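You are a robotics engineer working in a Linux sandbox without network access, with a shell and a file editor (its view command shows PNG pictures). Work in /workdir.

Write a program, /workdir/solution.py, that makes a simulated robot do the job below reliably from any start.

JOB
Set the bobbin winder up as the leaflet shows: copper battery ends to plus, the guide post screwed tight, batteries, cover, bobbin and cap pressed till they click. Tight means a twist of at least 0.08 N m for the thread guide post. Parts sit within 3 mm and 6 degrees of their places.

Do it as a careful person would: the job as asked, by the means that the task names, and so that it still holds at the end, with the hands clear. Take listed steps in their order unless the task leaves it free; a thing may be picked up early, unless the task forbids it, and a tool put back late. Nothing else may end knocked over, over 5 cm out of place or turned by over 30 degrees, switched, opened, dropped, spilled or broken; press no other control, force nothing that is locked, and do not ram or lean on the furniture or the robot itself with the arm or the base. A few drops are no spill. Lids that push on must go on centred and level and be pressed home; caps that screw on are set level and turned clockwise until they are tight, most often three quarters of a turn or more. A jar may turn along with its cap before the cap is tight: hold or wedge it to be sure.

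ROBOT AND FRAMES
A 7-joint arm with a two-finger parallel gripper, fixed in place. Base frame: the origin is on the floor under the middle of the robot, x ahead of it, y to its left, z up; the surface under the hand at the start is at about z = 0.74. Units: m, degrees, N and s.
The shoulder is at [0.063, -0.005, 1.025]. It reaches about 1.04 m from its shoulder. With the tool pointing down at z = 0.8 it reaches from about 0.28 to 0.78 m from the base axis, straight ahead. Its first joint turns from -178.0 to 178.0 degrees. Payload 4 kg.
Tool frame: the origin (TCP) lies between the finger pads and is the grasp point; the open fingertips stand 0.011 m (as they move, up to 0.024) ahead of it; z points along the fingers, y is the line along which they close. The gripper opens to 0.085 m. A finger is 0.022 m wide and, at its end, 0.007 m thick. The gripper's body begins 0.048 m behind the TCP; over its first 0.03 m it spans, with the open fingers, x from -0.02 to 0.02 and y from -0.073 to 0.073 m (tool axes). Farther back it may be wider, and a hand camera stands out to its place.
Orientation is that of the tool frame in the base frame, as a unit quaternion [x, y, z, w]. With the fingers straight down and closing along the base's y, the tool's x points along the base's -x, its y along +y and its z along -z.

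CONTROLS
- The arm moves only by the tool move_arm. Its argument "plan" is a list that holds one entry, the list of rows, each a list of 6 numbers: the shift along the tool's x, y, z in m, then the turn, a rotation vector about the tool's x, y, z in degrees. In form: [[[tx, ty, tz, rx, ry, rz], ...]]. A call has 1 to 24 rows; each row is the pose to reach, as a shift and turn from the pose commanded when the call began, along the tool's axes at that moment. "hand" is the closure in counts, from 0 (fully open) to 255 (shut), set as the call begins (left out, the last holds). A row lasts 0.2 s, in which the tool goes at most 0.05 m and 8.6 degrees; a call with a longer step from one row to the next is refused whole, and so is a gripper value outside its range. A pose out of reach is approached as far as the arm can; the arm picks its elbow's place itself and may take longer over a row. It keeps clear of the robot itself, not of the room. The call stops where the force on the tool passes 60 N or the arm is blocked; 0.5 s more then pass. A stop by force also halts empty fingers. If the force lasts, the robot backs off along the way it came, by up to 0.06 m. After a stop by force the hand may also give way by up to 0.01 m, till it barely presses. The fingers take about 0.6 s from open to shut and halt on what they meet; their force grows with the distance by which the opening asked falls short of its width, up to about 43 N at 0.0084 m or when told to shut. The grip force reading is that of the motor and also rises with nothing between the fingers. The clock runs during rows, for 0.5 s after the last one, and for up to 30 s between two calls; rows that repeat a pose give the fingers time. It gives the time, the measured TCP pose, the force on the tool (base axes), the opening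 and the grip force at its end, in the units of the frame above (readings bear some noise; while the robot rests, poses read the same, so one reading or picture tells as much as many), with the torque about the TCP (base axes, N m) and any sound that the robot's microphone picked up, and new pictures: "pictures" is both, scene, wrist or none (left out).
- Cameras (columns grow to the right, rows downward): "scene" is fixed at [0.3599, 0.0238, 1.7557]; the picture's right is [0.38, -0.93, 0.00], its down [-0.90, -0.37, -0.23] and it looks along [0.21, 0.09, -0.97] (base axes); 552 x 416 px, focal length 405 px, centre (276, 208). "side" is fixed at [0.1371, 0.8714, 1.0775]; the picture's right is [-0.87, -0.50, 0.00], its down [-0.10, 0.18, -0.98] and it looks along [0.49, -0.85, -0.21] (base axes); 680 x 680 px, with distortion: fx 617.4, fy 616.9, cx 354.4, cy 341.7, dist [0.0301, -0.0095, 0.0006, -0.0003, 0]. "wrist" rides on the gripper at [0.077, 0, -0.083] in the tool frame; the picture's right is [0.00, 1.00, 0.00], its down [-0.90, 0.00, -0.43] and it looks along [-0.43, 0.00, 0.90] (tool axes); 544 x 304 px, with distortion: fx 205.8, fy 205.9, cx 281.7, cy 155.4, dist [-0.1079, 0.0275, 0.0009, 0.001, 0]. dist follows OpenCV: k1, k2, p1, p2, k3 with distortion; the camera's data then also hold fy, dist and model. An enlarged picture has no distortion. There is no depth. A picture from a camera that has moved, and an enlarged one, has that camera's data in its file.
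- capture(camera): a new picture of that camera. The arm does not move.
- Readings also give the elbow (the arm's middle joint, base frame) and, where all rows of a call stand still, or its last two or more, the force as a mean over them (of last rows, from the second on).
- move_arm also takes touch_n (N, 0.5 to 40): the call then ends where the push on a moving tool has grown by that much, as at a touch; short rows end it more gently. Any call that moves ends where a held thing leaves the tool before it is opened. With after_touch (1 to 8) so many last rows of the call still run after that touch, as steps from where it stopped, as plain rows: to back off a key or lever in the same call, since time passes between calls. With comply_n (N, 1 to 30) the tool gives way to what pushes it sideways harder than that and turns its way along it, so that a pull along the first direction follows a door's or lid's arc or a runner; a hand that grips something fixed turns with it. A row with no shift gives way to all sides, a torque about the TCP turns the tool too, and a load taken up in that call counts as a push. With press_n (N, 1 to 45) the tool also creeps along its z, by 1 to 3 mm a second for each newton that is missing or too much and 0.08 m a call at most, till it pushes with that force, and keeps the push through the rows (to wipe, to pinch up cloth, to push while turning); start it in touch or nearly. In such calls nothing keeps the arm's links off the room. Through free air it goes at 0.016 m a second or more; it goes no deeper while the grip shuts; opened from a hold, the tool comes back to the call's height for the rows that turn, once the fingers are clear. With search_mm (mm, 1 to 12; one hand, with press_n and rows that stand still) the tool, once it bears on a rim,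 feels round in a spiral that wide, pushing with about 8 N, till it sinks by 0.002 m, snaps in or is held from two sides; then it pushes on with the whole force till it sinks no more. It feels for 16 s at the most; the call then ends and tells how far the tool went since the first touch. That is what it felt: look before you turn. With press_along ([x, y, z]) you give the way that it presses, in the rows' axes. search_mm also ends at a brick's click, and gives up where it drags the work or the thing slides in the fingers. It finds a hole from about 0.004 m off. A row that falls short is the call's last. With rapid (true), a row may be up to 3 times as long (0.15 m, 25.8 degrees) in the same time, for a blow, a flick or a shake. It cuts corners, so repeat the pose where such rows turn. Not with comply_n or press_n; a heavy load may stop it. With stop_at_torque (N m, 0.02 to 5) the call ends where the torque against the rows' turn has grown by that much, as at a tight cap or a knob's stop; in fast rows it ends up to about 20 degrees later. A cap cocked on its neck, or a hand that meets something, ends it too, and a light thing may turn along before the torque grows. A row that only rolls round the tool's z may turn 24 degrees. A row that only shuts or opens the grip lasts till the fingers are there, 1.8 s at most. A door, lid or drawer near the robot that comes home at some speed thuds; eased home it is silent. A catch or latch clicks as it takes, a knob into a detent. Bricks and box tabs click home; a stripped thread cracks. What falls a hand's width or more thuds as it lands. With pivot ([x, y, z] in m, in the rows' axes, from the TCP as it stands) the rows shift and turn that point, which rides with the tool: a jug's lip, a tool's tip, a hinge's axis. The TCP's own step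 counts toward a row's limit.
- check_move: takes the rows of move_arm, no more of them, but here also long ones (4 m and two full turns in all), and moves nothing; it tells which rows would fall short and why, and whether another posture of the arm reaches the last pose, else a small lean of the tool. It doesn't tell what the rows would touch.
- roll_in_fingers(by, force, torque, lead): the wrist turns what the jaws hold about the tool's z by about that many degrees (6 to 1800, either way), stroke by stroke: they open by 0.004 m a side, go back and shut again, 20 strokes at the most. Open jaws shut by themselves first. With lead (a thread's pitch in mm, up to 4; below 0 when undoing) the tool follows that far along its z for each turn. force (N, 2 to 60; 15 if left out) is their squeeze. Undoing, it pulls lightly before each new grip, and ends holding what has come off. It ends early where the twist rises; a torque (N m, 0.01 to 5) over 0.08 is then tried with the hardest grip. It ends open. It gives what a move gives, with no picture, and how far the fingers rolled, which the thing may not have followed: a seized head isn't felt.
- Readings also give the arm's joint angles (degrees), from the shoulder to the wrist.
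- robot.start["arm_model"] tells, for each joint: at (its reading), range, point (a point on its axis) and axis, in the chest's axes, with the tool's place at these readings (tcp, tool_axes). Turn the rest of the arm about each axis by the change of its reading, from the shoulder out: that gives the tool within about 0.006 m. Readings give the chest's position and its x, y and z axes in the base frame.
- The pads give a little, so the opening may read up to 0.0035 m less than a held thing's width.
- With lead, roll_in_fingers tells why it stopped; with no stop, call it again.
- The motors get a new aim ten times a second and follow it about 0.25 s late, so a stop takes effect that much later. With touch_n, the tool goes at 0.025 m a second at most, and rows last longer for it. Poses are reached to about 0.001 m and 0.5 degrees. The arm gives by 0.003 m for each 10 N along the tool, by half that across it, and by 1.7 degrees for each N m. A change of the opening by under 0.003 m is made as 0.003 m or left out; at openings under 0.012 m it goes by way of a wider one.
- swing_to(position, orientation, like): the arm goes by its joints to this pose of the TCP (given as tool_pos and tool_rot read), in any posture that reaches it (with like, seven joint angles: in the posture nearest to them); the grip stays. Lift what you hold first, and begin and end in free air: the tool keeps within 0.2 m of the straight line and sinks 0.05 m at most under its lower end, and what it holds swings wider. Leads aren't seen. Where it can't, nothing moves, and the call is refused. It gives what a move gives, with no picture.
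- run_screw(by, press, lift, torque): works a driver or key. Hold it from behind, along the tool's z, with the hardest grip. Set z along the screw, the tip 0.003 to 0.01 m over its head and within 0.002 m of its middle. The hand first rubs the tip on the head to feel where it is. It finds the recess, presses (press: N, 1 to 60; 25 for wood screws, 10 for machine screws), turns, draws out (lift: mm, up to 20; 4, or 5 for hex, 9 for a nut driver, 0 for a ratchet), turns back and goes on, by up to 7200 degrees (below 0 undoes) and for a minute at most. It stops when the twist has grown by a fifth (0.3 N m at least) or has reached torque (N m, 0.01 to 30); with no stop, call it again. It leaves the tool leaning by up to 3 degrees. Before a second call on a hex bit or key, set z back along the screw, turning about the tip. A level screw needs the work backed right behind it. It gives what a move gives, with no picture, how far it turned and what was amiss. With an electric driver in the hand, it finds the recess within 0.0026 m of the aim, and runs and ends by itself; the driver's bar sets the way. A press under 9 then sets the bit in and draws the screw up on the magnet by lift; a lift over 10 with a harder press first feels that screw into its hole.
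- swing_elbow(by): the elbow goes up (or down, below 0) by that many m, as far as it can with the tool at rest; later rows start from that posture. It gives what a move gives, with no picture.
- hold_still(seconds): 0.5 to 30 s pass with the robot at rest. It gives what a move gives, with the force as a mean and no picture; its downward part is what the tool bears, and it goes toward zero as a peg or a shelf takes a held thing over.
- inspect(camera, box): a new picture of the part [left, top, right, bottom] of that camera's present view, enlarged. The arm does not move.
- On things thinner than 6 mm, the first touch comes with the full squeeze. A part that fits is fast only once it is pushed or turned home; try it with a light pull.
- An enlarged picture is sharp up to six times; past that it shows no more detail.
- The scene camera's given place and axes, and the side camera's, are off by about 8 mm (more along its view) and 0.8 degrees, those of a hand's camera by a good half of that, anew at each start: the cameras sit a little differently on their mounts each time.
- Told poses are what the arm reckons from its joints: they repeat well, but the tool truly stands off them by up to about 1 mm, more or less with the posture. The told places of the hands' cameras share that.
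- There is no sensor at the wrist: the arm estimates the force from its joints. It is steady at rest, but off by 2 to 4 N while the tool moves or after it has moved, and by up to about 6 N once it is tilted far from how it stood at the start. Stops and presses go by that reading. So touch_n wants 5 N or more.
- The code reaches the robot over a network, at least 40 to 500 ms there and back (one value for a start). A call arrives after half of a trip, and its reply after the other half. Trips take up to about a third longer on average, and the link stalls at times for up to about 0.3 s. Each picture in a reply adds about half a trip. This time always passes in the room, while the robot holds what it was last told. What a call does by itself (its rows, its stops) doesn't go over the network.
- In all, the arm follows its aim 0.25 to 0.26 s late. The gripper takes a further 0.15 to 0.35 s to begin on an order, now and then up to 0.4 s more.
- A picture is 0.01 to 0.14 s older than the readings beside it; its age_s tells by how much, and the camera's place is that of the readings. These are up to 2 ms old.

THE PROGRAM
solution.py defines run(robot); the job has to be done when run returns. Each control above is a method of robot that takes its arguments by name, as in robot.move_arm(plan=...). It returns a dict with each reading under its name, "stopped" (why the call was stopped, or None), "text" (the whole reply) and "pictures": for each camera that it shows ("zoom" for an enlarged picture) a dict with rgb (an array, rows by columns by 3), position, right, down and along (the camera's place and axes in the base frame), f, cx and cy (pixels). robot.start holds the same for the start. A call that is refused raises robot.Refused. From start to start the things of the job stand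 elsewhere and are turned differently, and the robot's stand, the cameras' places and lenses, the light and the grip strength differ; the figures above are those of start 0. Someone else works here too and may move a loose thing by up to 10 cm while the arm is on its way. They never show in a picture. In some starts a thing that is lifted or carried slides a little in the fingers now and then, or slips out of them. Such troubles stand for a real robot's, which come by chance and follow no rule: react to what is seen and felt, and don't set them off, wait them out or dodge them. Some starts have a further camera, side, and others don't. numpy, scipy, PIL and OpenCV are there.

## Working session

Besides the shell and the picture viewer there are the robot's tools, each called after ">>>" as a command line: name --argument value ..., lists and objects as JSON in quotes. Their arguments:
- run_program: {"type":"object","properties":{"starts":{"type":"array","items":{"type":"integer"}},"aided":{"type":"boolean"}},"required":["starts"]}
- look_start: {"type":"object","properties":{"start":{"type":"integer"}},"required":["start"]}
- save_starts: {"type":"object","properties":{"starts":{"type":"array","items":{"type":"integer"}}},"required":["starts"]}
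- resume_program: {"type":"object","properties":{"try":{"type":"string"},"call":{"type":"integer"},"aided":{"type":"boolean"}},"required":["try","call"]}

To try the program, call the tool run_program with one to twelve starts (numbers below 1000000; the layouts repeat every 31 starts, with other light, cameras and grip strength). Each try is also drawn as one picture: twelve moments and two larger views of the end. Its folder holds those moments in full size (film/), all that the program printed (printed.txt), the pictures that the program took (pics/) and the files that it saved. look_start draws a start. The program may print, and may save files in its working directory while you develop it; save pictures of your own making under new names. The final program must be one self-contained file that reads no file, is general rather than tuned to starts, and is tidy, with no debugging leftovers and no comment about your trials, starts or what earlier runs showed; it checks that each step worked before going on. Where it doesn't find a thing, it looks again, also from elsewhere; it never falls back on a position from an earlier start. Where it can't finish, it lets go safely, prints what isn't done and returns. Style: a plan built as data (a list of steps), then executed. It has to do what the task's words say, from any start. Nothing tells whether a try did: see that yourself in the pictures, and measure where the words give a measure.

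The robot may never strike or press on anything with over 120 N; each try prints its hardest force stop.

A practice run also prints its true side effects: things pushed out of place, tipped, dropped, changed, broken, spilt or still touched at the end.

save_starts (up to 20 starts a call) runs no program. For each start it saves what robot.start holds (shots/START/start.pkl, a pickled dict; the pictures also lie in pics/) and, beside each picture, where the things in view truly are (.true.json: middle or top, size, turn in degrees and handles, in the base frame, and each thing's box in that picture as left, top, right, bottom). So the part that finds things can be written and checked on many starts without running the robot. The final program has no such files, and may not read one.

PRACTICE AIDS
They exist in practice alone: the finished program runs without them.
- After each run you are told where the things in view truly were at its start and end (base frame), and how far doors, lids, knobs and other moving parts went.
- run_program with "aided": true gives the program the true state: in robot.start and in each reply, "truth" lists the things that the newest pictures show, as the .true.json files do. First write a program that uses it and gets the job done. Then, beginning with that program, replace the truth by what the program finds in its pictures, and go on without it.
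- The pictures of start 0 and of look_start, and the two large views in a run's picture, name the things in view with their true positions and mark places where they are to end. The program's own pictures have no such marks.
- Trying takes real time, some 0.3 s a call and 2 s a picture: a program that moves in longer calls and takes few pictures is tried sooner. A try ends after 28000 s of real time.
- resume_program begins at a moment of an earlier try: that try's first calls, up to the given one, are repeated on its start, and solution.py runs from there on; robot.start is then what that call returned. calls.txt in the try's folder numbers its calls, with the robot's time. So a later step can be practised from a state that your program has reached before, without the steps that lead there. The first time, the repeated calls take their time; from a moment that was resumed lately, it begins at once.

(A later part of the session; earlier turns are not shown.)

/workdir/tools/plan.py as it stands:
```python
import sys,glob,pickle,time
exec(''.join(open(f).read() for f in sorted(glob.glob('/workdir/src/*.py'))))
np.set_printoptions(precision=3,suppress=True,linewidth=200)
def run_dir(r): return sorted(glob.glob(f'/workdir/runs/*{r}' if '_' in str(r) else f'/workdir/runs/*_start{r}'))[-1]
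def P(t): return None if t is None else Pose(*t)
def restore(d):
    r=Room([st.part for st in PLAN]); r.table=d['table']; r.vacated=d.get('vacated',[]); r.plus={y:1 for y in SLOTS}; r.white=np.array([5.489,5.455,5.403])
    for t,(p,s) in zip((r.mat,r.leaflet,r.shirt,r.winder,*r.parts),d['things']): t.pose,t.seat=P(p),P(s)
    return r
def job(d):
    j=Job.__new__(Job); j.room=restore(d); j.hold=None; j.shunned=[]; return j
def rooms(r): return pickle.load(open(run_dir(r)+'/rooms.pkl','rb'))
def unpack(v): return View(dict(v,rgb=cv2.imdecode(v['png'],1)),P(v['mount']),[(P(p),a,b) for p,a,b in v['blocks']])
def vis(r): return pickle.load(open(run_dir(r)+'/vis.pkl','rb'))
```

```bash
cd /workdir && sed -n 906,1156p solution.py
```

```text
# ---------------------------------------------------------------- getting about and finding things

SURE = 0.65  # the support at which a search ends at once
LIKELY = 0.42  # the support at which a thing counts as found
FAINT = 0.3  # the support under which a thing is not where it ought to be


class Hold:
    """A part between the fingers: its pose in the tool's axes, its width, and the opening that goes round it."""

    def __init__(self, part, pose, width, gape):
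        self.part, self.pose, self.width, self.gape = part, pose, width, gape
        self.seen = None  # the pose as the camera makes it out
        self.clearness = 0.0  # the support for that when the part was taken

    @property
    def openings(self):
        return self.width, self.width + self.part.kind.slack * MM


class Pilot:
    """Moves the hand about clear of everything, and keeps the room's things measured."""

    def __init__(self, robot, part_names):
        self.arm, self.room = Arm(robot), Room(part_names)
        self.scene = View(robot.start["pictures"]["scene"])
        self.hold = None
        self.shunned = []  # tool poses that the hand has failed to get to

    def awkwardness(self, tool, openings, without=(), least=1 * MM):
        """The arm's strain at a pose, plus a price for coming near things; infinite if it cannot be."""
        cost = strain(tool)
        if cost < np.inf:
            gaps = self.room.gaps(tool(np.vstack([hand_points(round(w / MM)) for w in openings])), without)
            cost += 0.4 * np.sum(np.maximum(0, 1 - (gaps - least) / 0.008) ** 2) if gaps.min() > least else np.inf
        return cost + 1.5 * sum(np.linalg.norm(tool.p - pose.p) < 0.08 and np.linalg.norm(tool.R - pose.R) < 0.6
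                                for pose in self.shunned)

    def route(self, start, goal):
        """The lowest and straightest poses from start to goal at which the hand and its load stay clear."""
        cloud, without = hand_points(round(self.arm.width / MM)), ()
        if self.hold:
            cloud, without = np.vstack([cloud, self.hold.pose(self.hold.part.shape.points)]), (self.hold.part,)

        def gap(pose):
            return self.room.gaps(pose(cloud), without).min()

        wanted = min(0.015, gap(start) - MM, gap(goal) - MM)
        for back, level in itertools.product((0, 0.06, 0.13), (0, 0.11, 0.14, 0.17, 0.21, 0.27)):
            stops = [start, *(self.above(pose, level, back) for pose in (start, goal) if level or back), goal]
            poses = [pose for a, b in zip(stops, stops[1:]) for pose in between(a, b, 0.03)]
            if all(strain(pose, allowance=1) < np.inf and gap(pose) > wanted for pose in poses):
                return poses
        raise Balked("no clear route was found", goal)

    def above(self, pose, level, back=0.0):
        """A pose lifted to at least a level over the table, and drawn back toward the robot."""
        return pose.moved(Z * max(0, self.room.table + level - pose.p[2]) - back * outward(pose.p))

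    def rise(self, level):
        """Lift the hand toward a level over the table, as far as the arm can."""
        for back in (0, 0.04, -0.04):
            if self.arm.pose.p[2] < self.room.table + level - 0.01:
                with contextlib.suppress(Balked):
                    self.arm.move(self.above(self.arm.pose, level, back), step=0.015)

    def travel(self, goal):
        """Go to a pose. If there is no route, or the arm winds itself up on it, it is lifted and swung over."""
        arm = self.arm
        with contextlib.suppress(Balked):
            arm.follow(self.route(arm.pose, goal))
            if arm.raise_elbow():
                return
        self.rise(0.22)
        lofts = [self.above(goal, level, back) for level in (0.25, 0.2) for back in (0.1, 0.05, 0, -0.05)]
        loft = min(lofts, key=lambda pose: self.awkwardness(pose, [arm.width], least=0.02))
        if arm.pose.p[2] > self.room.table + 0.18 and strain(loft) < np.inf:
            arm.swing(loft)
        arm.follow(self.route(arm.pose, goal))

    def look(self, point, size, over_winder=False):
        """An enlarged view that knows what stands in its way."""
        view = self.arm.look(point, size)
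        if self.hold and over_winder:
            view.blocks.append((self.arm.pose @ self.hold.pose, *self.hold.part.shape.bounds))
        return view

    def viewpoints(self, target, distance, sides=(0,), shifts=(0,)):
        """The easiest poses, shifted sideways, that show a target; the nearest first, and none if none can be."""
        def cost(poses):
            return sum(self.awkwardness(pose, [self.arm.width], least=0.015) for pose in poses)

        middles = [self.arm.aimed(target, distance, tilt, side) for tilt in range(-6, 48, 8) for side in sides]
        poses = min(([middle.moved(middle.R[:, 1] * shift) for shift in shifts] for middle in middles), key=cost)
        return sorted(poses, key=lambda pose: np.linalg.norm(pose.p - self.arm.pose.p)) if cost(poses) < np.inf else []

    def views_from(self, poses, target, size):
        views = []
        for pose in poses:
            self.travel(pose)
            views.append(self.look(target, size, over_winder=True))
        return views

    def close_views(self, target, size):
        """Two views of a point from side by side."""
        for distance in (0.21, 0.27):
            poses = self.viewpoints(target, distance, (0, 35, -35, 70, -70), (-0.045, 0.045))
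            if poses:
                return self.views_from(poses, target, size)
        raise Trouble("a place could not be looked at from close by")

    def vantages(self, places=((-0.02, 0, 0.46), (0, 0.2, 0.36), (0, -0.2, 0.36), (0.14, 0, 0.47), (-0.12, 0, 0.38))):
        """High poses that show the mat, its ends, and what is behind and before it, from (x, y, distance)."""
        mat = self.room.mat.pose
        for x, y, distance in places:
            target = mat([x, y, 0])
            side = np.clip(wrap(heading(mat.R[:, 0]) - heading(outward(target))), -40, 40)
            yield from self.viewpoints(target, distance, [side])

    def find_mat(self):
        """Look first where the scene camera looks, then to either side of that."""
        arm, room = self.arm, self.room
        hint = self.scene.on_level(self.scene.centre, room.table)
        self.rise(0.36)
        for swing in (0, 35, -35, 70, -70):
            target = SHOULDER * (1, 1, 0) + 0.6 * turn(Z, swing) @ outward(hint) + room.table * Z
            if not arm.swing(arm.aimed(target, 0.48, 14)):
                continue
            score, pose = room.recognise(room.mat, [arm.look()], grid(Pose(target), 0.25, 0.25, 0.012), 0.012)
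            if score > LIKELY:
                room.mat.pose = pose if pose.R[:, 0] @ outward(pose.p) > 0 else pose.turned(turn(Z, 180))
                return
        raise Trouble("the mat was not found")

    def map_surroundings(self):
        """Measure the mat, the leaflet behind it and the shirt beside it."""
        room = self.room
        for vantage in self.vantages(((0.1, 0, 0.47), (0.18, 0.1, 0.42), (0.18, -0.1, 0.42))):
            self.travel(vantage)
            wide = self.arm.look()
            mat = room.mat.pose = fit(MAT, Pose((*room.mat.pose.p[:2], room.table + 0.009), room.mat.pose.R), [wide],
                                      (20, 12, 6, 3), give=(0.05, 0.05, 1e-4, 0.01, 0.01, 10))
            spots = room.ground(grid(mat, 0.4, 0.6, 0.02))
            _, (scores,) = room.sweep(room.shirt, [wide], spots, 0.02)
            room.shirt.pose = Pose(spots[scores.argmax()]) if scores.max() > 0.4 else room.shirt.pose
            behind = grid(mat.moved(0.2 * mat.R[:, 0]), 0.1, 0.25, 0.008)
            score, pose = room.recognise(room.leaflet, [wide], behind, 0.008)
            if score > LIKELY:
                room.leaflet.pose = pose
                return

    def touch_deck(self):
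        """The height of the winder's deck, felt with the shut fingertips on a bare part of it."""
        arm, deck = self.arm, self.room.winder.pose
        tips, tools = hand_points(0), []
        for spot, lean, roll in itertools.product(BARE, (0, 10, 20), range(-90, 91, 30)):
            point = deck(np.r_[spot, 5] * MM)
            R = turn(np.cross(outward(point), Z), lean) @ turn(Z, heading(outward(point)) + roll + 180) @ DOWN
            tools.append(Pose(point - fingertip(0) * R[:, 2], R))
        tool = min(tools, key=lambda pose: self.awkwardness(pose, [0]))
        arm.jaws(0)
        self.travel(tool.moved(0.04 * Z))
        arm.move(tool.moved(0.018 * Z))
        touched = arm.feel(tool.moved(-0.028 * Z), 6)
        height = arm.pose(tips)[:, 2].min()
        arm.move(tool.moved(0.06 * Z))
        arm.jaws(WIDE_OPEN)
        if not touched:
            raise Trouble("the winder's deck was not felt")
        return height

    def calibrate(self):
        """Find how the hand camera sits on its mount, and the table's height, by viewing and touching the winder."""
        arm, room, winder = self.arm, self.room, self.room.winder
        middle = winder.pose.p
        views = self.views_from(self.viewpoints(middle, 0.4), middle, 0.2)
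        views += self.views_from(self.viewpoints(middle, 0.25, shifts=(-0.11, 0.11)), middle, 0.2)
        for side in (80, -80):
            poses = self.viewpoints(middle, 0.22, [side]) or self.viewpoints(middle, 0.27, [side / 2])
            views += self.views_from(poses, middle, 0.2)
        winder.pose = fit(WINDER, winder.pose, views, (22, 16, 11, 7, 4, 2, 1), (0.02, 0.02, 3e-4, 0.1, 0.1, 10),
                          mount=True)
        if support(WINDER, winder.pose, views) < SURE:
            raise Trouble("the views of the winder do not agree")
        lookout, deck = arm.pose, self.touch_deck()
        winder.pose = fit(WINDER, winder.pose, views, (1, 3, 2, 1, 0.6), (0.02, 0.02, 1e-5, 0.02, 0.02, 10),
                          anchor=Pose((*winder.pose.p[:2], deck), turn(Z, heading(winder.pose.R[:, 0]))), mount=True)
        arm.mount = views[0].mount
        room.read_deck(views)
        self.travel(lookout)
        if not self.confirm(winder, middle, 0.2):
            raise Trouble("the winder has moved while it was measured")
        foot = deck + WINDER.bounds[0][2]
        room.table = min(foot, foot - 0.009, key=lambda level: abs(level - room.table))

    def seek(self, thing, not_at=()):
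        """Search the table for a thing, from one vantage after another."""
        thing.pose, pitch, best = None, thing.kind.grain * MM / 3, (LIKELY, None)
        for vantage in self.vantages():
            self.travel(vantage)
            for spot in self.room.candidates(thing, self.arm.look(), 6):
                if all(np.linalg.norm((spot - place)[:2]) > 0.02 for place in not_at) and best[0] < SURE:
                    view = self.arm.look(spot, 2.2 * thing.shape.radius + 0.02)
                    found = self.room.recognise(thing, [view], grid(Pose(spot), 9 * pitch, 9 * pitch, pitch), pitch)
                    best = likeliest([best, found])
            if best[0] >= SURE:
                break
        thing.pose = best[1]
        if not thing.pose:
            raise Trouble(f"the {thing.name} was not found")

    def locate(self, thing):
        """Measure a thing from close by, in the middle of the views; search for it if it is not where it was seen."""
        pitch, not_at = thing.kind.grain * MM / 3, []
        for _ in range(5):
            if thing.pose is None:
                self.seek(thing, not_at[1:])
            place = thing.pose.p
            views = self.close_views(place, 2 * thing.shape.radius + 0.035)
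            score, thing.pose = self.room.recognise(thing, views, grid(Pose(place), 0.022, 0.022, pitch), pitch)
            if score < LIKELY:
                thing.pose = None
                not_at.append(place)
            elif np.linalg.norm((thing.pose.p - place)[:2]) < 0.012:
                return
        raise Trouble(f"the {thing.name} was not found")

    def confirm(self, thing, point, size):
        """Check in one view that a thing is still in its place, and touch its pose up. Tells whether it is."""
        shape, view = self.room.looks(thing), self.look(point, size, over_winder=True)
        pose = fit(shape, thing.pose, [view], (4, 2.5, 1.5, 0.8, 0.5), give=(0.01, 0.01, 1e-4, 0.02, 0.02, 5))
        if support(shape, pose, [view]) < LIKELY:
            return False
        thing.pose = pose
        return True

    def survey(self):
        """Find everything before anything is touched. A part that is missed is sought again at its step."""
        self.room.winder.pose = None
        self.find_mat()
        self.map_surroundings()
        self.seek(self.room.winder)
        self.calibrate()
        self.map_surroundings()
        for part in sorted(self.room.parts, key=lambda part: -part.shape.radius):
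            with contextlib.suppress(Trouble):
                self.seek(part)
```

```bash
cd /workdir && sed -n 1157,1540p solution.py
```

```text
# ---------------------------------------------------------------- handling the parts

@dataclass(frozen=True)
class Step:
    """One step of the leaflet; lengths are in mm.

    seat: the part's middle on the winder. clear: how far over its seat it is free of the winder.
    enters: how near to its seat it sinks once it has entered rightly. home: how near it has to be seen in the end.
    finish: click, screw or rest. shows: the support that tells the part from its empty seat.
    """
    words: str
    part: str
    seat: tuple
    clear: float
    enters: float
    home: float
    finish: str
    shows: float = 0.4

    @property
    def slants(self):
        """The slants of the fingers to the part's axis that suit the seat, in groups from the best on."""
        if self.finish == "screw":
            return [0], [0, 4], [0, 4, 8]
        return [range(60, 121, 5) if self.part == "battery" else range(0, 21, 5)]


PLAN = [
    Step("press the first battery in, copper end to plus", "battery", (BAY[0], SLOTS[0], 11.5), 13, 8, 2.5, "click"),
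    Step("press the second battery in, copper end to plus", "battery", (BAY[0], SLOTS[1], 11.5), 13, 8, 2.5, "click"),
    Step("press the cover on", "cover", (*BAY, 12), 19, 9, 3.5, "click"),
    Step("screw the guide post tight", "post", (*STUD, 19), 10, 6.3, 1.4, "screw"),
    Step("press the bobbin on its spindle", "bobbin", (*SPINDLE, 13.3), 13, 6, 3.5, "click", shows=0.3),
    Step("put the spool on its pin", "spool", (*PIN, 21), 55, 8, 4.5, "rest", shows=0.25),
    Step("press the cap on", "cap", (*PIN, 50), 13, 7, 3.5, "click", shows=0.6),
]
TIGHT = 0.12  # N m: half as much again as the job asks
LEAD, THREAD = 1.3, 1080  # the post's thread: its pitch in mm and its length in degrees
HOVER = 0.05  # m over a grasp
# Ever more cramped ways to grasp: (spare opening in mm, shifts along the pads' width in mm, surcharge).
LEEWAYS = (11, (0,), 0), (5, (0,), 1), (4, (-9, -5, 5, 9), 2)


class Job(Pilot):
    """Carries out steps: takes a part, turns it the right way up if need be, mounts it and checks it."""

    def easiest(self, options, openings, part, limit=np.inf):
        """Of (price, tool pose, anything) options, the least awkward one, as (cost, tool pose, anything)."""
        best = (limit, None, None)
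        for floor, price, tool, extra in sorted(((o[0] + strain(o[1]), *o) for o in options), key=lambda o: o[0]):
            if floor >= best[0]:
                break
            cost = price + self.awkwardness(tool, openings, (part,))
            if cost < best[0] and strain(tool.moved(0.08 * Z), allowance=1) < np.inf:
                best = (cost, tool, extra)
        return best

    def placing(self, hold, targets):
        """The easiest way to bring a held part to one of the targets: (cost, tool pose, the part's pose)."""
        poses = [target @ spin for target in targets for spin in hold.part.kind.spins()]
        return self.easiest([(0, pose @ hold.pose.inv, pose) for pose in poses], hold.openings, hold.part)

    def grasping(self, part, targets, slants):
        """The easiest grasp with which a part can also be brought to one of the targets: (tool pose, hold)."""
        kind, best = part.kind, (np.inf, None)
        level = part.pose @ Pose(R=turn(Z, heading(part.pose.R.T @ Z) * kind.is_round))
        grasps = [(grip, grasp) for grip in kind.grips for grasp in grip.tools(slants)]
        for (spare, sides, surcharge), (grip, grasp) in itertools.product(LEEWAYS, grasps):
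            price, width, options = surcharge + 0.5 * kind.grips.index(grip), grip.width * MM, []
            if price >= best[0]:
                continue
            for pose in (level @ spin for spin in kind.spins()):
                tool = pose @ grasp
                cant = tool.R[2, 1]
                up, overlap = Z - cant * tool.R[:, 1], -grip.bite * tool.axis[2] + 7 * abs(tool.R[2, 0])
                options += [(price + 0.12 * (lift + abs(side)) + cant ** 2,
                             tool.moved((lift * up + side * tool.R[:, 0]) * MM), pose)
                            for lift in np.arange(0, overlap - 1.5, 2) for side in sides if tool.axis[2] < 0]
            cost, tool, pose = self.easiest(options, (width, width + spare * MM), part, best[0])
            if tool:
                hold = Hold(part, tool.inv @ pose, width, width + spare * MM)
                best = min(best, (cost + self.placing(hold, targets)[0], (tool, hold)), key=lambda pair: pair[0])
        return best[1]

    def spots(self, part, tilt, headings, height):
        """Poses on free places of the mat. At a heading of nil, the part's top tilts toward the robot."""
        return [part.shape.resting(spot + height * MM * Z, turn(Z, heading(-outward(spot)) + swing) @ turn(Y, tilt))
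                for spot in self.room.free_spots(part) for swing in headings]

    def pick(self, tool, hold):
        """Take a part, and note how it sits in the fingers."""
        arm, part = self.arm, hold.part
        arm.jaws(hold.gape)
        self.travel(tool.moved(HOVER * Z))
        part.pose = tool @ hold.pose
        if not self.confirm(part, part.pose.p, 2 * part.shape.radius + 0.02):
            raise Trouble(f"the {part.name} is no longer where it was")
        tool = part.pose @ hold.pose.inv
        arm.move(tool.moved(0.02 * Z))
        if arm.feel(tool, 8, step=0.003):
            raise Balked(f"the fingers met something on the way to the {part.name}", tool)
        arm.jaws(0)
        if abs(arm.width - hold.width) > 0.003:
            arm.jaws(max(hold.gape, arm.width + 0.005))
            raise Trouble(f"the {part.name} was not gripped as planned")
        taken = arm.pose.inv @ part.pose
        across = taken.R[:, np.abs(taken.R[1]).argmax()]
        hold.pose = Pose(taken.p * (1, 0, 1), align(across * np.sign(across[1]), Y) @ taken.R)
        hold.clearness, hold.seen = self.see_held(hold, hold.pose, [(2, 1.2, 0.7, 0.4)], sideways=0.004)
        self.hold = hold
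        if part.name == "battery":
            self.room.vacated.append(part.pose.p)
        arm.move(tool.moved(HOVER * Z), step=0.015)

    def see_held(self, hold, guess, searches, sideways=2e-5, swivels=(0.3,)):
        """The support for the held part, and its pose in the tool's axes as the camera sees it.

        It may have sunk between the pads, moved level by about `sideways` and swivelled by about one of `swivels`.
        One view tells a swivel poorly, so that has to fit clearly better to be believed.
        """
        tool, shape = self.arm.pose, hold.part.shape
        view = self.arm.look(tool(guess.p), 2 * shape.radius + 0.012)
        view.lenience = 0.25
        level = unit(np.cross(tool.R[:, 1], Z))
        frame = np.c_[level, tool.R[:, 1], np.cross(level, tool.R[:, 1])]
        found = []
        for reaches, swivel in itertools.product(searches, swivels):
            pose = fit(shape, tool @ guess, [view], reaches, (sideways, 3e-4, 0.004, 0.3, swivel, 0.3), frame)
            found.append((support(shape, pose, [view]) - 0.08 * (swivel > 1), tool.inv @ pose))
        return likeliest(found)

    def check_hold(self):
        """Follow a part that has slid in the fingers."""
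        hold = self.hold
        score, seen = self.see_held(hold, hold.seen, ((1.2, 0.7, 0.4), (6, 4, 2, 1.2, 0.7, 0.4)), swivels=(0.3, 8))
        if score < 0.45 * hold.clearness:
            raise Trouble(f"the {hold.part.name} has shifted in the fingers")
        if np.linalg.norm(seen.p - hold.seen.p) > 0.6 * MM or np.linalg.norm(turn_of(seen.R @ hold.seen.R.T)) > 2:
            hold.pose, hold.seen = seen @ hold.seen.inv @ hold.pose, seen

    def let_go(self):
        """Open the fingers a little and lift them off."""
        arm, hold, self.hold = self.arm, self.hold, None
        arm.jaws(max(hold.width, arm.width) + hold.part.kind.slack * MM)
        hold.part.pose = arm.pose @ hold.pose
        arm.move(arm.pose.moved(HOVER * Z), step=0.012)

    def set_down(self, targets, checked=True):
        """Set the held part down on one of the targets."""
        _, tool, target = self.placing(self.hold, targets)
        if tool is None:
            raise Trouble(f"there is no room to set the {self.hold.part.name} down")
        self.travel(tool.moved(0.035 * Z))
        if checked:
            self.check_hold()
            tool = target @ self.hold.pose.inv
            self.arm.move(tool.moved(0.01 * Z))
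        self.arm.feel(tool.moved(-0.008 * Z), 6, step=0.0012)
        self.let_go()

    def seat_of(self, step):
        """A step's seat in the winder's axes; a battery's copper end goes to the plus mark."""
        R = turn(Y, 90 * self.room.plus[step.seat[1]]) if step.part == "battery" else None
        return Pose(np.array(step.seat) * MM, R)

    def way_for(self, step, part):
        """A grasp that suits the seat, or else one to set the part down in a better way: (grasp, where to)."""
        seats = [self.room.winder.pose @ self.seat_of(step)]
        ways = [(seats, slants) for slants in step.slants]
        ways += [(self.spots(part, *stopover), range(0, 141, 5)) for stopover in part.kind.stopovers]
        for targets, slants in ways:
            grasp = self.grasping(part, targets, slants)
            if grasp:
                return grasp, None if targets is seats else targets
        raise Trouble(f"the {part.name} cannot be reached")

    def fetch(self, step, part):
        """Get the part into the fingers in a way that suits its seat, by way of the mat if need be."""
        for _ in range(4):
            self.locate(part)
            grasp, stopover = self.way_for(step, part)
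            self.pick(*grasp)
            if not stopover:
                return
            self.set_down(stopover)
        raise Trouble(f"the {part.name} could not be turned the right way")

    def line_up(self, step):
        """Bring the held part over its seat and measure both there. Gives the part's pose once it is home."""
        winder = self.room.winder
        for _ in range(3):
            _, tool, target = self.placing(self.hold, [winder.pose @ self.seat_of(step)])
            if tool is None:
                raise Trouble(f"the {step.part} cannot be brought to its seat as it is held")
            seat = winder.pose.inv @ target
            self.travel(tool.moved((step.clear + 25) * MM * Z))
            self.check_hold()
            if self.confirm(winder, (target.p + winder.pose.p) / 2, 0.13):
                return winder.pose @ seat
            self.locate(winder)
        raise Trouble("the winder was not found under the hand")

    def enter(self, step, home):
        """Lower the part till it rests. If it stops too high and has not slid, it is on a rim: try round about."""
        arm, hold = self.arm, self.hold

        def height():
            return (arm.pose(hold.pose.p) - home.p)[2] / MM

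        ring = [turn(Z, a) @ X * r * MM for r in (1.3, 2.6) for a in (0, 180, 60, 240, 120, 300)]
        arm.move((home @ hold.pose.inv).moved((step.clear + 12) * MM * Z))
        for shift in [np.zeros(3), *ring]:
            aim = (home @ hold.pose.inv).moved(shift)
            arm.move(aim.moved((step.clear + 4) * MM * Z))
            if not arm.feel(aim.moved(-0.008 * Z), 6, step=0.0015):
                raise Trouble(f"the {step.part} met no seat")
            if height() > step.enters:
                self.check_hold()
            if height() < step.enters:
                return
            arm.move(arm.pose.moved((step.clear + 6 - min(height(), step.clear)) * MM * Z))
        raise Trouble(f"the {step.part} would not enter its seat")

    def press(self, forces):
        """Press straight down, harder each time, till something clicks. Tells whether it has."""
        clicks = self.arm.clicks
        for force in forces:
            self.arm.feel(self.arm.pose.moved(-(12 + 0.35 * force) * MM * Z), force, step=MM)
            if self.arm.clicks > clicks:
                return True
        return False

    def screw(self, part, ahead):
        """Turn the post clockwise, in strokes as long as there is room for. Tells whether it has come tight.

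        For that it has to bind twice running, and not far short of the `ahead` degrees that it had yet to go.
        """
        arm, begin = self.arm, self.arm.pose
        longest = 140 if angle(begin.axis, -Z) < 2.5 else 30
        stroke, binds = 30, 0
        while stroke < longest and self.awkwardness(begin @ Pose(R=turn(Z, stroke + 10)), [0.033], (part,)) < np.inf:
            stroke += 10
        for turned in range(0, THREAD + 700, stroke):
            binds = binds + 1 if arm.twist(stroke, force=25, torque=TIGHT, lead=LEAD) else 0
            arm.move(Pose((*begin.p[:2], arm.pose.p[2]), begin.R))
            if binds == 2:
                return turned > ahead - 360
        return False

    def unscrew(self, part):
        """Turn the post all the way back in short strokes, take hold of it and lift it off its stud."""
        arm, begin = self.arm, self.arm.pose
        for _ in range(0, THREAD + 150, 30):
            arm.twist(-30, force=40, lead=-LEAD)
            arm.move(begin)
        arm.jaws(0)
        pose = (self.room.winder.pose @ part.seat).moved(THREAD / 360 * LEAD * MM * Z)
        width = part.kind.grips[0].width * MM
        self.hold = Hold(part, arm.pose.inv @ pose, width, width)
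        part.dismount()
        arm.move(begin.moved(0.02 * Z), step=0.004)

    def put_in(self, step, part):
        """Bring the held part into its seat, make it fast and let go. One that slips there may have dropped in."""
        home, clicks = self.line_up(step), self.arm.clicks
        tight = False
        with contextlib.suppress(Slipped):
            self.enter(step, home)
            part.seat = self.seat_of(step)
            if step.finish == "screw":
                tight = self.screw(part, THREAD)
            elif step.finish == "click" and self.arm.clicks == clicks:
                self.press((14, 24, 34))
        part.seat = self.seat_of(step)
        part.fast = {"rest": True, "screw": tight, "click": self.arm.clicks > clicks}[step.finish]
        self.let_go()

    def height_over_seat(self, step, part):
        """How far a mounted part stands over its seat, seen from two sides; None if it is not there."""
        winder, whole = self.room.winder, self.room.looks(self.room.winder)
        views = self.close_views(winder.pose(part.seat.p), 0.11)
        winder.pose = fit(whole, winder.pose, views, (5, 3, 1.5, 0.8, 0.5), (0.01, 0.01, 0.002, 1, 1, 5))
        if support(whole, winder.pose, views) < FAINT:
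            winder.pose = None
            raise Trouble("the winder is no longer where it was")
        shape = Shape(*part.shape.pieces, backdrop="white" if part.name == "spool" else "ground")
        pose = fit(shape, winder.pose @ part.seat, views, (4, 2.5, 1.5, 0.8, 0.5), (0.001, 0.001, 0.005, 1, 1, 1))
        return (winder.pose.inv(pose.p) - part.seat.p)[2] if support(shape, pose, views) > step.shows else None

    def finish_again(self, step, part, height):
        """Go back to a part that is in its seat but not home: turn it further, or press on it with shut fingers."""
        screwed = step.finish == "screw"
        pose = (self.room.winder.pose @ part.seat).moved(max(0, height) * Z)
        top = pose.p + ((part.shape.points @ pose.R[2]).max() + fingertip(0)) * Z
        grip = part.kind.grips[0]
        tools = [pose @ spin @ grasp for spin in part.kind.spins() for grasp in grip.tools(step.slants[-1])]
        opening = (grip.width + 11) * MM if screwed else 0
        options = [(angle(tool.axis, -Z) / 5, tool if screwed else Pose(top, tool.R), None) for tool in tools]
        _, tool, _ = self.easiest(options, [opening], part)
        if tool is None:
            raise Trouble(f"the {part.name} cannot be reached on its seat")
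        self.arm.jaws(opening)
        self.travel(tool.moved(0.035 * Z))
        self.arm.move(tool.moved(0.015 * Z))
        self.arm.feel(tool, 6)
        done = self.screw(part, height / (LEAD * MM) * 360) if screwed else self.press((25, 33, 40))
        if screwed and not done:
            self.unscrew(part)
            raise Trouble(f"the {part.name} would not run on its thread, and was taken off again")
        self.arm.move(self.arm.pose.moved(HOVER * Z), step=0.012)
        return done

    def mount(self, step, part):
        """One attempt at a step, up to the check that it has worked."""
        if self.room.winder.pose is None:
            self.locate(self.room.winder)
        if not part.seat:
            self.fetch(step, part)
            self.put_in(step, part)
        for tries_left in (2, 1, 0):
            height = self.height_over_seat(step, part)
            if height is None:
                part.dismount()
                raise Trouble(f"the {part.name} is not on its seat")
            if height < step.home * MM and part.fast:
                return
            if height < step.home * MM and step.finish == "click" and not tries_left:
                print(f"{step.words}: no click was heard, but it is down and gives no further under a hard press")
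                return
            if tries_left:
                part.fast = self.finish_again(step, part, height) or part.fast
        raise Trouble(f"the {part.name} would not go home")

    def recover(self):
        """Get the hand up and empty; what it still holds goes onto the mat, or back to where it was taken."""
        hold = self.hold
        if hold and self.arm.width < hold.width - 0.004:
            hold.part.pose = self.hold = None
        elif hold and hold.part.seat:
            self.let_go()
        self.rise(0.13)
        if self.hold:
            targets = [pose for stopover in hold.part.kind.stopovers[:2] for pose in self.spots(hold.part, *stopover)]
            for height in (0, 0.008, 0.016, 0.03):
                raised = [pose.moved(height * Z) for pose in (*targets, hold.part.pose) if pose]
                if self.placing(hold, raised)[1]:
                    break
            self.set_down(raised, checked=False)

    def persist(self, words, action, *arguments, tries=8):
        """Do something, starting afresh after each trouble. Tells whether it was done."""
        for _ in range(tries):
            try:
                self.recover()
                action(*arguments)
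                return True
            except (Trouble, self.arm.robot.Refused, ValueError, cv2.error) as trouble:
                print(f"{words}: {trouble}")
                if isinstance(trouble, Balked):
                    self.shunned.append(trouble.goal)
        return False

    def retire(self):
        """End with the hand empty and high. What cannot be set down elsewhere is lowered till it rests where it is."""
        if not self.persist("take the hand away", self.rise, 0.3, tries=4):
            with contextlib.suppress(Trouble, self.arm.robot.Refused):
                if self.hold:
                    self.arm.feel(self.arm.pose.moved((self.room.table - self.arm.pose.p[2]) * Z), 6)
                    self.let_go()
                self.rise(0.3)


def run(robot):
    job = Job(robot, [step.part for step in PLAN])
    done = 0
    if job.persist("look the table over", job.survey, tries=3):
        for step, part in zip(PLAN, job.room.parts):
            if not job.persist(step.words, job.mount, step, part):
                break
            done += 1
    job.retire()
    print("Not done: " + "; ".join(step.words for step in PLAN[done:]) if PLAN[done:] else "All steps are done.")
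```

>>> run_program --starts '[231,232,233,234,235,236,237,238,239,240]' --aided false

```text
start 231: the program ran to its end; ended at 470 s after 265 calls; force stops 0; side effects: none; picture: runs/051_start231/film.png
truly, at the start (base frame, m): bobbin winder middle [0.514, 0.251, 0.791], turned -90.0 degrees; winding spool middle [0.378, 0.385, 0.761], turned -105.0 degrees; battery middle [0.46, 0.061, 0.756], turned -90.0 degrees; battery middle [0.51, 0.061, 0.756], turned -90.0 degrees; battery cover middle [0.634, 0.249, 0.761], turned 79.0 degrees; thread guide post middle [0.362, 0.062, 0.751], turned 101.0 degrees; empty bobbin middle [0.67, 0.347, 0.746], turned -2.0 degrees; spool cap middle [0.572, 0.388, 0.757], turned -150.0 degrees; bobbin winder board middle [0.534, 0.251, 0.746], turned -90.0 degrees
truly, at the end (base frame, m): bobbin winder middle [0.515, 0.251, 0.791], turned -90.0 degrees; winding spool middle [0.538, 0.302, 0.8], turned -128.0 degrees; battery middle [0.529, 0.203, 0.79], turned -91.0 degrees; battery middle [0.504, 0.203, 0.79], turned -90.0 degrees; battery cover middle [0.517, 0.203, 0.791], turned 90.0 degrees; thread guide post middle [0.489, 0.317, 0.798], turned -73.0 degrees; empty bobbin middle [0.491, 0.263, 0.793], turned 90.0 degrees; spool cap middle [0.539, 0.303, 0.83], turned -159.0 degrees; bobbin winder board middle [0.534, 0.251, 0.746], turned -90.0 degrees; bobbin winder leaflet middle [0.8, 0.345, 0.873], turned -91.0 degrees
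All steps are done.

start 232: the program ran to its end; ended at 626 s after 280 calls; force stops 0; side effects: none; picture: runs/051_start232/film.png
truly, at the start (base frame, m): bobbin winder middle [0.581, 0.179, 0.791], turned 23.0 degrees; winding spool middle [0.641, 0.439, 0.77], turned 84.0 degrees; battery middle [0.495, 0.024, 0.756], turned -90.0 degrees; battery middle [0.545, 0.024, 0.756], turned -90.0 degrees; battery cover middle [0.692, -0.036, 0.759], turned 19.0 degrees; thread guide post middle [0.368, 0.241, 0.751], turned -74.0 degrees; empty bobbin middle [0.644, 0.397, 0.755], turned 105.0 degrees; spool cap middle [0.388, 0.429, 0.748], turned 6.0 degrees; bobbin winder board middle [0.568, 0.214, 0.746], turned -90.0 degrees
truly, at the end (base frame, m): bobbin winder middle [0.581, 0.179, 0.791], turned 23.0 degrees; winding spool middle [0.524, 0.18, 0.8], turned 60.0 degrees; battery middle [0.62, 0.211, 0.79], turned 23.0 degrees; battery middle [0.63, 0.188, 0.79], turned 23.0 degrees; battery cover middle [0.625, 0.199, 0.791], turned 23.0 degrees; thread guide post middle [0.53, 0.129, 0.798], turned -66.0 degrees; empty bobbin middle [0.579, 0.152, 0.793], turned 61.0 degrees; spool cap middle [0.524, 0.181, 0.83], turned -25.0 degrees; bobbin winder board middle [0.568, 0.214, 0.746], turned -90.0 degrees; bobbin winder leaflet middle [0.824, 0.367, 0.873], turned -87.0 degrees
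All steps are done.

start 233: the program ran to its end; ended at 598 s after 314 calls; force stops 0; side effects: none; picture: runs/051_start233/film.png
truly, at the start (base frame, m): bobbin winder middle [0.634, 0.188, 0.791], turned -173.0 degrees; winding spool middle [0.667, 0.027, 0.77], turned 2.0 degrees; battery middle [0.52, -0.008, 0.756], turned -93.0 degrees; battery middle [0.57, -0.01, 0.756], turned -93.0 degrees; battery cover middle [0.595, -0.1, 0.759], turned -179.0 degrees; thread guide post middle [0.436, 0.447, 0.751], turned -35.0 degrees; empty bobbin middle [0.602, 0.286, 0.755], turned 175.0 degrees; spool cap middle [0.43, 0.14, 0.748], turned 134.0 degrees
truly, at the end (base frame, m): bobbin winder middle [0.636, 0.188, 0.791], turned -174.0 degrees; winding spool middle [0.69, 0.17, 0.8], turned 21.0 degrees; battery middle [0.59, 0.168, 0.791], turned -174.0 degrees; battery middle [0.587, 0.193, 0.79], turned -174.0 degrees; battery cover middle [0.589, 0.181, 0.791], turned -174.0 degrees; thread guide post middle [0.699, 0.221, 0.798], turned 140.0 degrees; empty bobbin middle [0.646, 0.213, 0.793], turned 172.0 degrees; spool cap middle [0.691, 0.17, 0.83], turned 133.0 degrees; bobbin winder board middle [0.603, 0.179, 0.746], turned -93.0 degrees; bobbin winder leaflet middle [0.867, 0.29, 0.873], turned -94.0 degrees
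All steps are done.

start 234: the program ran to its end; ended at 587 s after 278 calls; force stops 0; side effects: none; picture: runs/051_start234/film.png
truly, at the start (base frame, m): bobbin winder middle [0.402, 0.481, 0.791], turned 62.0 degrees; winding spool middle [0.494, 0.278, 0.761], turned -13.0 degrees; battery middle [0.594, 0.376, 0.756], turned -2.0 degrees; battery middle [0.596, 0.426, 0.756], turned -2.0 degrees; battery cover middle [0.607, 0.302, 0.757], turned 30.0 degrees; thread guide post middle [0.213, 0.275, 0.751], turned 3.0 degrees; empty bobbin middle [0.209, 0.57, 0.755], turned 28.0 degrees; spool cap middle [0.263, 0.371, 0.757], turned 29.0 degrees; bobbin winder board middle [0.407, 0.457, 0.746], turned -2.0 degrees
truly, at the end (base frame, m): bobbin winder middle [0.402, 0.482, 0.791], turned 62.0 degrees; winding spool middle [0.357, 0.447, 0.8], turned 11.0 degrees; battery middle [0.435, 0.519, 0.79], turned 62.0 degrees; battery middle [0.412, 0.531, 0.79], turned 62.0 degrees; battery cover middle [0.423, 0.525, 0.791], turned 62.0 degrees; thread guide post middle [0.394, 0.411, 0.798], turned -4.0 degrees; empty bobbin middle [0.418, 0.46, 0.793], turned 27.0 degrees; spool cap middle [0.357, 0.447, 0.83], turned 40.0 degrees; bobbin winder board middle [0.407, 0.457, 0.746], turned -2.0 degrees; bobbin winder leaflet middle [0.281, 0.729, 0.873], turned 0.0 degrees
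put the spool on its pin: the spool is no longer where it was
All steps are done.

start 235: the program ran to its end; ended at 1870 s after 1188 calls; force stops 0; side effects: none; picture: runs/051_start235/film.png
truly, at the start (base frame, m): bobbin winder middle [0.592, 0.06, 0.791], turned 80.0 degrees; winding spool middle [0.479, 0.13, 0.761], turned -62.0 degrees; battery middle [0.564, -0.128, 0.756], turned -91.0 degrees; battery middle [0.614, -0.129, 0.756], turned -91.0 degrees; battery cover middle [0.725, -0.055, 0.761], turned 133.0 degrees; thread guide post middle [0.517, -0.102, 0.76], turned 63.0 degrees; empty bobbin middle [0.733, 0.016, 0.755], turned 122.0 degrees; spool cap middle [0.573, 0.253, 0.757], turned -80.0 degrees; bobbin winder board middle [0.641, 0.061, 0.746], turned -91.0 degrees
truly, at the end (base frame, m): bobbin winder middle [0.592, 0.059, 0.791], turned 80.0 degrees; winding spool middle [0.479, 0.13, 0.761], turned -62.0 degrees; battery middle [0.586, 0.109, 0.791], turned 79.0 degrees; battery middle [0.611, 0.105, 0.79], turned 79.0 degrees; battery cover middle [0.658, 0.051, 0.782], turned -155.0 degrees; thread guide post middle [0.517, -0.102, 0.76], turned 63.0 degrees; empty bobbin middle [0.733, 0.015, 0.755], turned 122.0 degrees; spool cap middle [0.573, 0.253, 0.757], turned -80.0 degrees; bobbin winder board middle [0.641, 0.061, 0.746], turned -91.0 degrees
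press the first battery in, copper end to plus: the part has slipped out of the fingers
press the cover on: the part has slipped out of the fingers
press the cover on: the cover was not found
press the cover on: the cover was not found
press the cover on: the cover was not found
press the cover on: the cover was not found
press the cover on: the cover was not found
press the cover on: the cover was not found
press the cover on: the cover was not found
Not done: press the cover on; screw the guide post tight; press the bobbin on its spindle; put the spool on its pin; press the cap on

start 236: the program ran to its end; ended at 504 s after 266 calls; force stops 0; side effects: none; picture: runs/051_start236/film.png
truly, at the start (base frame, m): bobbin winder middle [0.649, 0.138, 0.791], turned 156.0 degrees; winding spool middle [0.691, -0.002, 0.77], turned 165.0 degrees; battery middle [0.553, -0.007, 0.756], turned -93.0 degrees; battery middle [0.603, -0.009, 0.756], turned -93.0 degrees; battery cover middle [0.479, 0.065, 0.757], turned 114.0 degrees; thread guide post middle [0.582, 0.393, 0.76], turned 20.0 degrees; empty bobbin middle [0.712, 0.446, 0.755], turned -145.0 degrees; spool cap middle [0.562, 0.451, 0.757], turned 0.0 degrees; bobbin winder board middle [0.636, 0.18, 0.746], turned -93.0 degrees
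truly, at the end (base frame, m): bobbin winder middle [0.649, 0.138, 0.791], turned 156.0 degrees; winding spool middle [0.687, 0.095, 0.8], turned -179.0 degrees; battery middle [0.61, 0.168, 0.79], turned 156.0 degrees; battery middle [0.599, 0.144, 0.79], turned 156.0 degrees; battery cover middle [0.605, 0.156, 0.791], turned 156.0 degrees; thread guide post middle [0.72, 0.135, 0.798], turned 145.0 degrees; empty bobbin middle [0.67, 0.155, 0.793], turned 171.0 degrees; spool cap middle [0.687, 0.095, 0.83], turned -33.0 degrees; bobbin winder board middle [0.636, 0.18, 0.746], turned -93.0 degrees; bobbin winder leaflet middle [0.926, 0.317, 0.873], turned -93.0 degrees
All steps are done.

start 237: the program ran to its end; ended at 540 s after 281 calls; force stops 0; side effects: none; picture: runs/051_start237/film.png
truly, at the start (base frame, m): bobbin winder middle [0.477, 0.164, 0.79], turned 169.0 degrees; winding spool middle [0.686, 0.315, 0.761], turned 10.0 degrees; battery middle [0.463, 0.03, 0.756], turned -90.0 degrees; battery middle [0.513, 0.03, 0.756], turned -90.0 degrees; battery cover middle [0.391, -0.021, 0.757], turned -91.0 degrees; thread guide post middle [0.619, 0.401, 0.76], turned 7.0 degrees; empty bobbin middle [0.605, 0.327, 0.755], turned -84.0 degrees; spool cap middle [0.445, 0.325, 0.757], turned -37.0 degrees; bobbin winder board middle [0.537, 0.22, 0.746], turned -90.0 degrees
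truly, at the end (base frame, m): bobbin winder middle [0.477, 0.165, 0.79], turned 170.0 degrees; winding spool middle [0.524, 0.133, 0.8], turned -7.0 degrees; battery middle [0.432, 0.184, 0.788], turned 170.0 degrees; battery middle [0.428, 0.159, 0.788], turned 170.0 degrees; battery cover middle [0.43, 0.172, 0.79], turned -10.0 degrees; thread guide post middle [0.547, 0.179, 0.799], turned -64.0 degrees; empty bobbin middle [0.493, 0.187, 0.792], turned -87.0 degrees; spool cap middle [0.524, 0.133, 0.83], turned -48.0 degrees; bobbin winder board middle [0.537, 0.22, 0.746], turned -90.0 degrees; bobbin winder leaflet middle [0.828, 0.354, 0.873], turned -91.0 degrees
All steps are done.

start 238: the program ran to its end; ended at 525 s after 292 calls; force stops 0; side effects: none; picture: runs/051_start238/film.png
truly, at the start (base frame, m): bobbin winder middle [0.707, 0.107, 0.791], turned 25.0 degrees; winding spool middle [0.518, 0.104, 0.761], turned 130.0 degrees; battery middle [0.611, -0.091, 0.756], turned -89.0 degrees; battery middle [0.661, -0.09, 0.756], turned -89.0 degrees; battery cover middle [0.736, -0.164, 0.761], turned -127.0 degrees; thread guide post middle [0.724, -0.024, 0.76], turned -148.0 degrees; empty bobbin middle [0.785, 0.251, 0.755], turned 173.0 degrees; spool cap middle [0.559, 0.451, 0.748], turned -123.0 degrees
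truly, at the end (base frame, m): bobbin winder middle [0.707, 0.107, 0.791], turned 25.0 degrees; winding spool middle [0.649, 0.107, 0.8], turned 124.0 degrees; battery middle [0.755, 0.117, 0.79], turned 25.0 degrees; battery middle [0.744, 0.14, 0.79], turned 24.0 degrees; battery cover middle [0.75, 0.129, 0.791], turned -155.0 degrees; thread guide post middle [0.658, 0.056, 0.798], turned 82.0 degrees; empty bobbin middle [0.706, 0.08, 0.793], turned 156.0 degrees; spool cap middle [0.65, 0.107, 0.83], turned -148.0 degrees; bobbin winder board middle [0.683, 0.1, 0.746], turned -89.0 degrees; bobbin winder leaflet middle [0.96, 0.236, 0.873], turned -99.0 degrees
All steps are done.

start 239: the program ran to its end; ended at 587 s after 275 calls; force stops 0; side effects: none; picture: runs/051_start239/film.png
truly, at the start (base frame, m): bobbin winder middle [0.67, 0.06, 0.791], turned -90.0 degrees; winding spool middle [0.575, 0.103, 0.77], turned -52.0 degrees; battery middle [0.616, -0.129, 0.756], turned -90.0 degrees; battery middle [0.666, -0.13, 0.756], turned -90.0 degrees; battery cover middle [0.519, -0.042, 0.752], turned 84.0 degrees; thread guide post middle [0.588, 0.363, 0.751], turned 74.0 degrees; empty bobbin middle [0.52, 0.139, 0.746], turned 29.0 degrees; spool cap middle [0.769, 0.17, 0.757], turned -113.0 degrees
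truly, at the end (base frame, m): bobbin winder middle [0.671, 0.06, 0.791], turned -90.0 degrees; winding spool middle [0.695, 0.112, 0.8], turned -53.0 degrees; battery middle [0.66, 0.012, 0.79], turned -90.0 degrees; battery middle [0.686, 0.012, 0.79], turned -90.0 degrees; battery cover middle [0.673, 0.012, 0.791], turned 90.0 degrees; thread guide post middle [0.645, 0.126, 0.798], turned -89.0 degrees; empty bobbin middle [0.647, 0.072, 0.793], turned -44.0 degrees; spool cap middle [0.695, 0.112, 0.83], turned -116.0 degrees; bobbin winder board middle [0.691, 0.061, 0.746], turned -90.0 degrees; bobbin winder leaflet middle [0.927, 0.217, 0.873], turned -90.0 degrees
press the second battery in, copper end to plus: the battery is no longer where it was
All steps are done.

start 240: the program ran to its end; ended at 792 s after 350 calls; force stops 0; side effects: none; picture: runs/051_start240/film.png
truly, at the start (base frame, m): bobbin winder middle [0.694, 0.095, 0.791], turned 172.0 degrees; winding spool middle [0.601, 0.452, 0.761], turned 169.0 degrees; battery middle [0.594, -0.044, 0.756], turned -89.0 degrees; battery middle [0.644, -0.044, 0.756], turned -89.0 degrees; battery cover middle [0.778, 0.259, 0.761], turned 0.0 degrees; thread guide post middle [0.54, 0.147, 0.756], turned 153.0 degrees; empty bobbin middle [0.703, 0.249, 0.755], turned -148.0 degrees; spool cap middle [0.683, 0.333, 0.757], turned 158.0 degrees; bobbin winder board middle [0.665, 0.147, 0.746], turned -89.0 degrees
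truly, at the end (base frame, m): bobbin winder middle [0.694, 0.096, 0.791], turned 172.0 degrees; winding spool middle [0.741, 0.065, 0.8], turned 144.0 degrees; battery middle [0.644, 0.088, 0.79], turned 172.0 degrees; battery middle [0.648, 0.114, 0.79], turned 172.0 degrees; battery cover middle [0.646, 0.101, 0.791], turned -8.0 degrees; thread guide post middle [0.763, 0.112, 0.798], turned 108.0 degrees; empty bobbin middle [0.709, 0.118, 0.793], turned -156.0 degrees; spool cap middle [0.742, 0.065, 0.83], turned 96.0 degrees; bobbin winder board middle [0.665, 0.147, 0.746], turned -89.0 degrees; bobbin winder leaflet middle [0.942, 0.213, 0.873], turned -88.0 degrees
press the cap on: the part has slipped out of the fingers
All steps are done.
```

```bash
cd /workdir && cmp solution.py <(cat src/*.py) && echo same; ls runs/051_start235 runs/051_start235/film; ls runs/051_start235/pics | wc -l; cat tools/mont.py; cat tools/proof.py; cat tools/inject.py; ls tools
```

```text
same
runs/051_start235:
calls.txt
film
film.png
pics
printed.txt
solution.py

runs/051_start235/film:
00_0s.png
01_55s.png
02_108s.png
03_177s.png
04_273s.png
05_421s.png
06_682s.png
07_842s.png
08_1039s.png
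09_1282s.png
10_1580s.png
11_1870s.png
1890
import sys,glob,cv2,numpy as np,os
run,lo,hi=sys.argv[1],int(sys.argv[2]),int(sys.argv[3])
ims=[]
for f in sorted(glob.glob(f'/workdir/runs/{run}/pics/*_zoom.png')):
    n=int(os.path.basename(f).split('_')[0])
    if lo<=n<=hi:
        im=cv2.imread(f); im=cv2.resize(im[:,72:472],(240,182),interpolation=cv2.INTER_AREA); cv2.putText(im,str(n),(2,14),0,.5,(0,255,255),1); ims.append(im)
k=6; ims+=[ims[0]*0]*(-len(ims)%k)
cv2.imwrite('/workdir/v/a.jpg',np.vstack([np.hstack(ims[i:i+k]) for i in range(0,len(ims),k)]))
exec(open('/workdir/tools/depth.py').read().split("for run in")[0])
eye=Pose((0.077,0,-0.083),np.c_[(0,1,0),unit((-0.9,0,-0.43)),unit((-0.43,0,0.9))])
cells=[]
for run in sys.argv[1:]:
    fs=sorted(glob.glob(f'/workdir/runs/{run}/pics/*_zoom.json'))
    z=[(cam(f)@eye.inv)(np.array([0,0,fingertip(0.0144)]))[2] for f in fs]
    picks=[i for i in range(len(fs)-4) if z[i]<0.768 and 0.79<z[i+1]<0.86 and abs(z[i+1]-z[i+2])<1e-3]
    ims=[cv2.resize(cv2.imread(fs[i].replace('json','png'))[:,112:432],(160,152),interpolation=cv2.INTER_AREA) for i in (picks[0]+3,picks[1]+3,-1)]
    cv2.putText(ims[0],run.split('start')[1],(2,14),0,.5,(0,0,255),2); cells.append(np.hstack(ims))
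cells+=[cells[0]*0]*(-len(cells)%3)
cv2.imwrite('/workdir/v/a.jpg',np.vstack([np.hstack(cells[i:i+3]) for i in range(0,len(cells),3)]))
# usage: inject.py RUN STEP [seated]  -> solution.py that goes on from STEP with the room and mount of RUN
exec(open('/workdir/tools/plan.py').read())
r,k=sys.argv[1],int(sys.argv[2])
d=[d for d in rooms(r) if d['step']==k][0]; m=vis(r)[-1]['views'][0]['mount']
L=lambda t: None if t is None else (t[0].tolist(),t[1].tolist())
extra=sys.argv[3] if len(sys.argv)>3 else ''
code=f'''
def _run(robot):
    st = dict(robot.start); st['pictures'] = dict(robot.capture(camera='wrist')['pictures'], **robot.capture(camera='scene')['pictures']); robot.start = st
    job = Job(robot, [s.part for s in PLAN]); _S['job'] = job; r = job.room; P = lambda t: t and Pose(*t)
    r.table = {d['table']}; r.plus = {{y: 1 for y in SLOTS}}; r.white = np.array([5.489, 5.455, 5.403]); job.arm.mount = P({L(m)})
    for t, (p, s) in zip((r.mat, r.leaflet, r.shirt, r.winder, *r.parts), {[(L(p),L(s)) for p,s in d['things']]}): t.pose, t.seat = P(p), P(s)
    _S['home'] = job.arm.pose
    {extra}
    print(job.persist(PLAN[{k}].words, job.mount, PLAN[{k}], r.parts[{k}], tries=4))
    job.retire()
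'''
open('/workdir/solution.py','w').write(''.join(open(f).read() for f in sorted(glob.glob('/workdir/src/*.py'))+['/workdir/exp/dev.py'])+code)
bench.py
bench2.py
bench3.py
depth.py
dims.py
dp.py
dw.py
ed.py
ev.py
heldev.py
inject.py
lay.py
logm.py
mont.py
off1.py
plan.py
proof.py
sh.py
sift_ba.py
stat.py
t1.py
t2.py
t3.py
t4.py
truth.py
two.py
```

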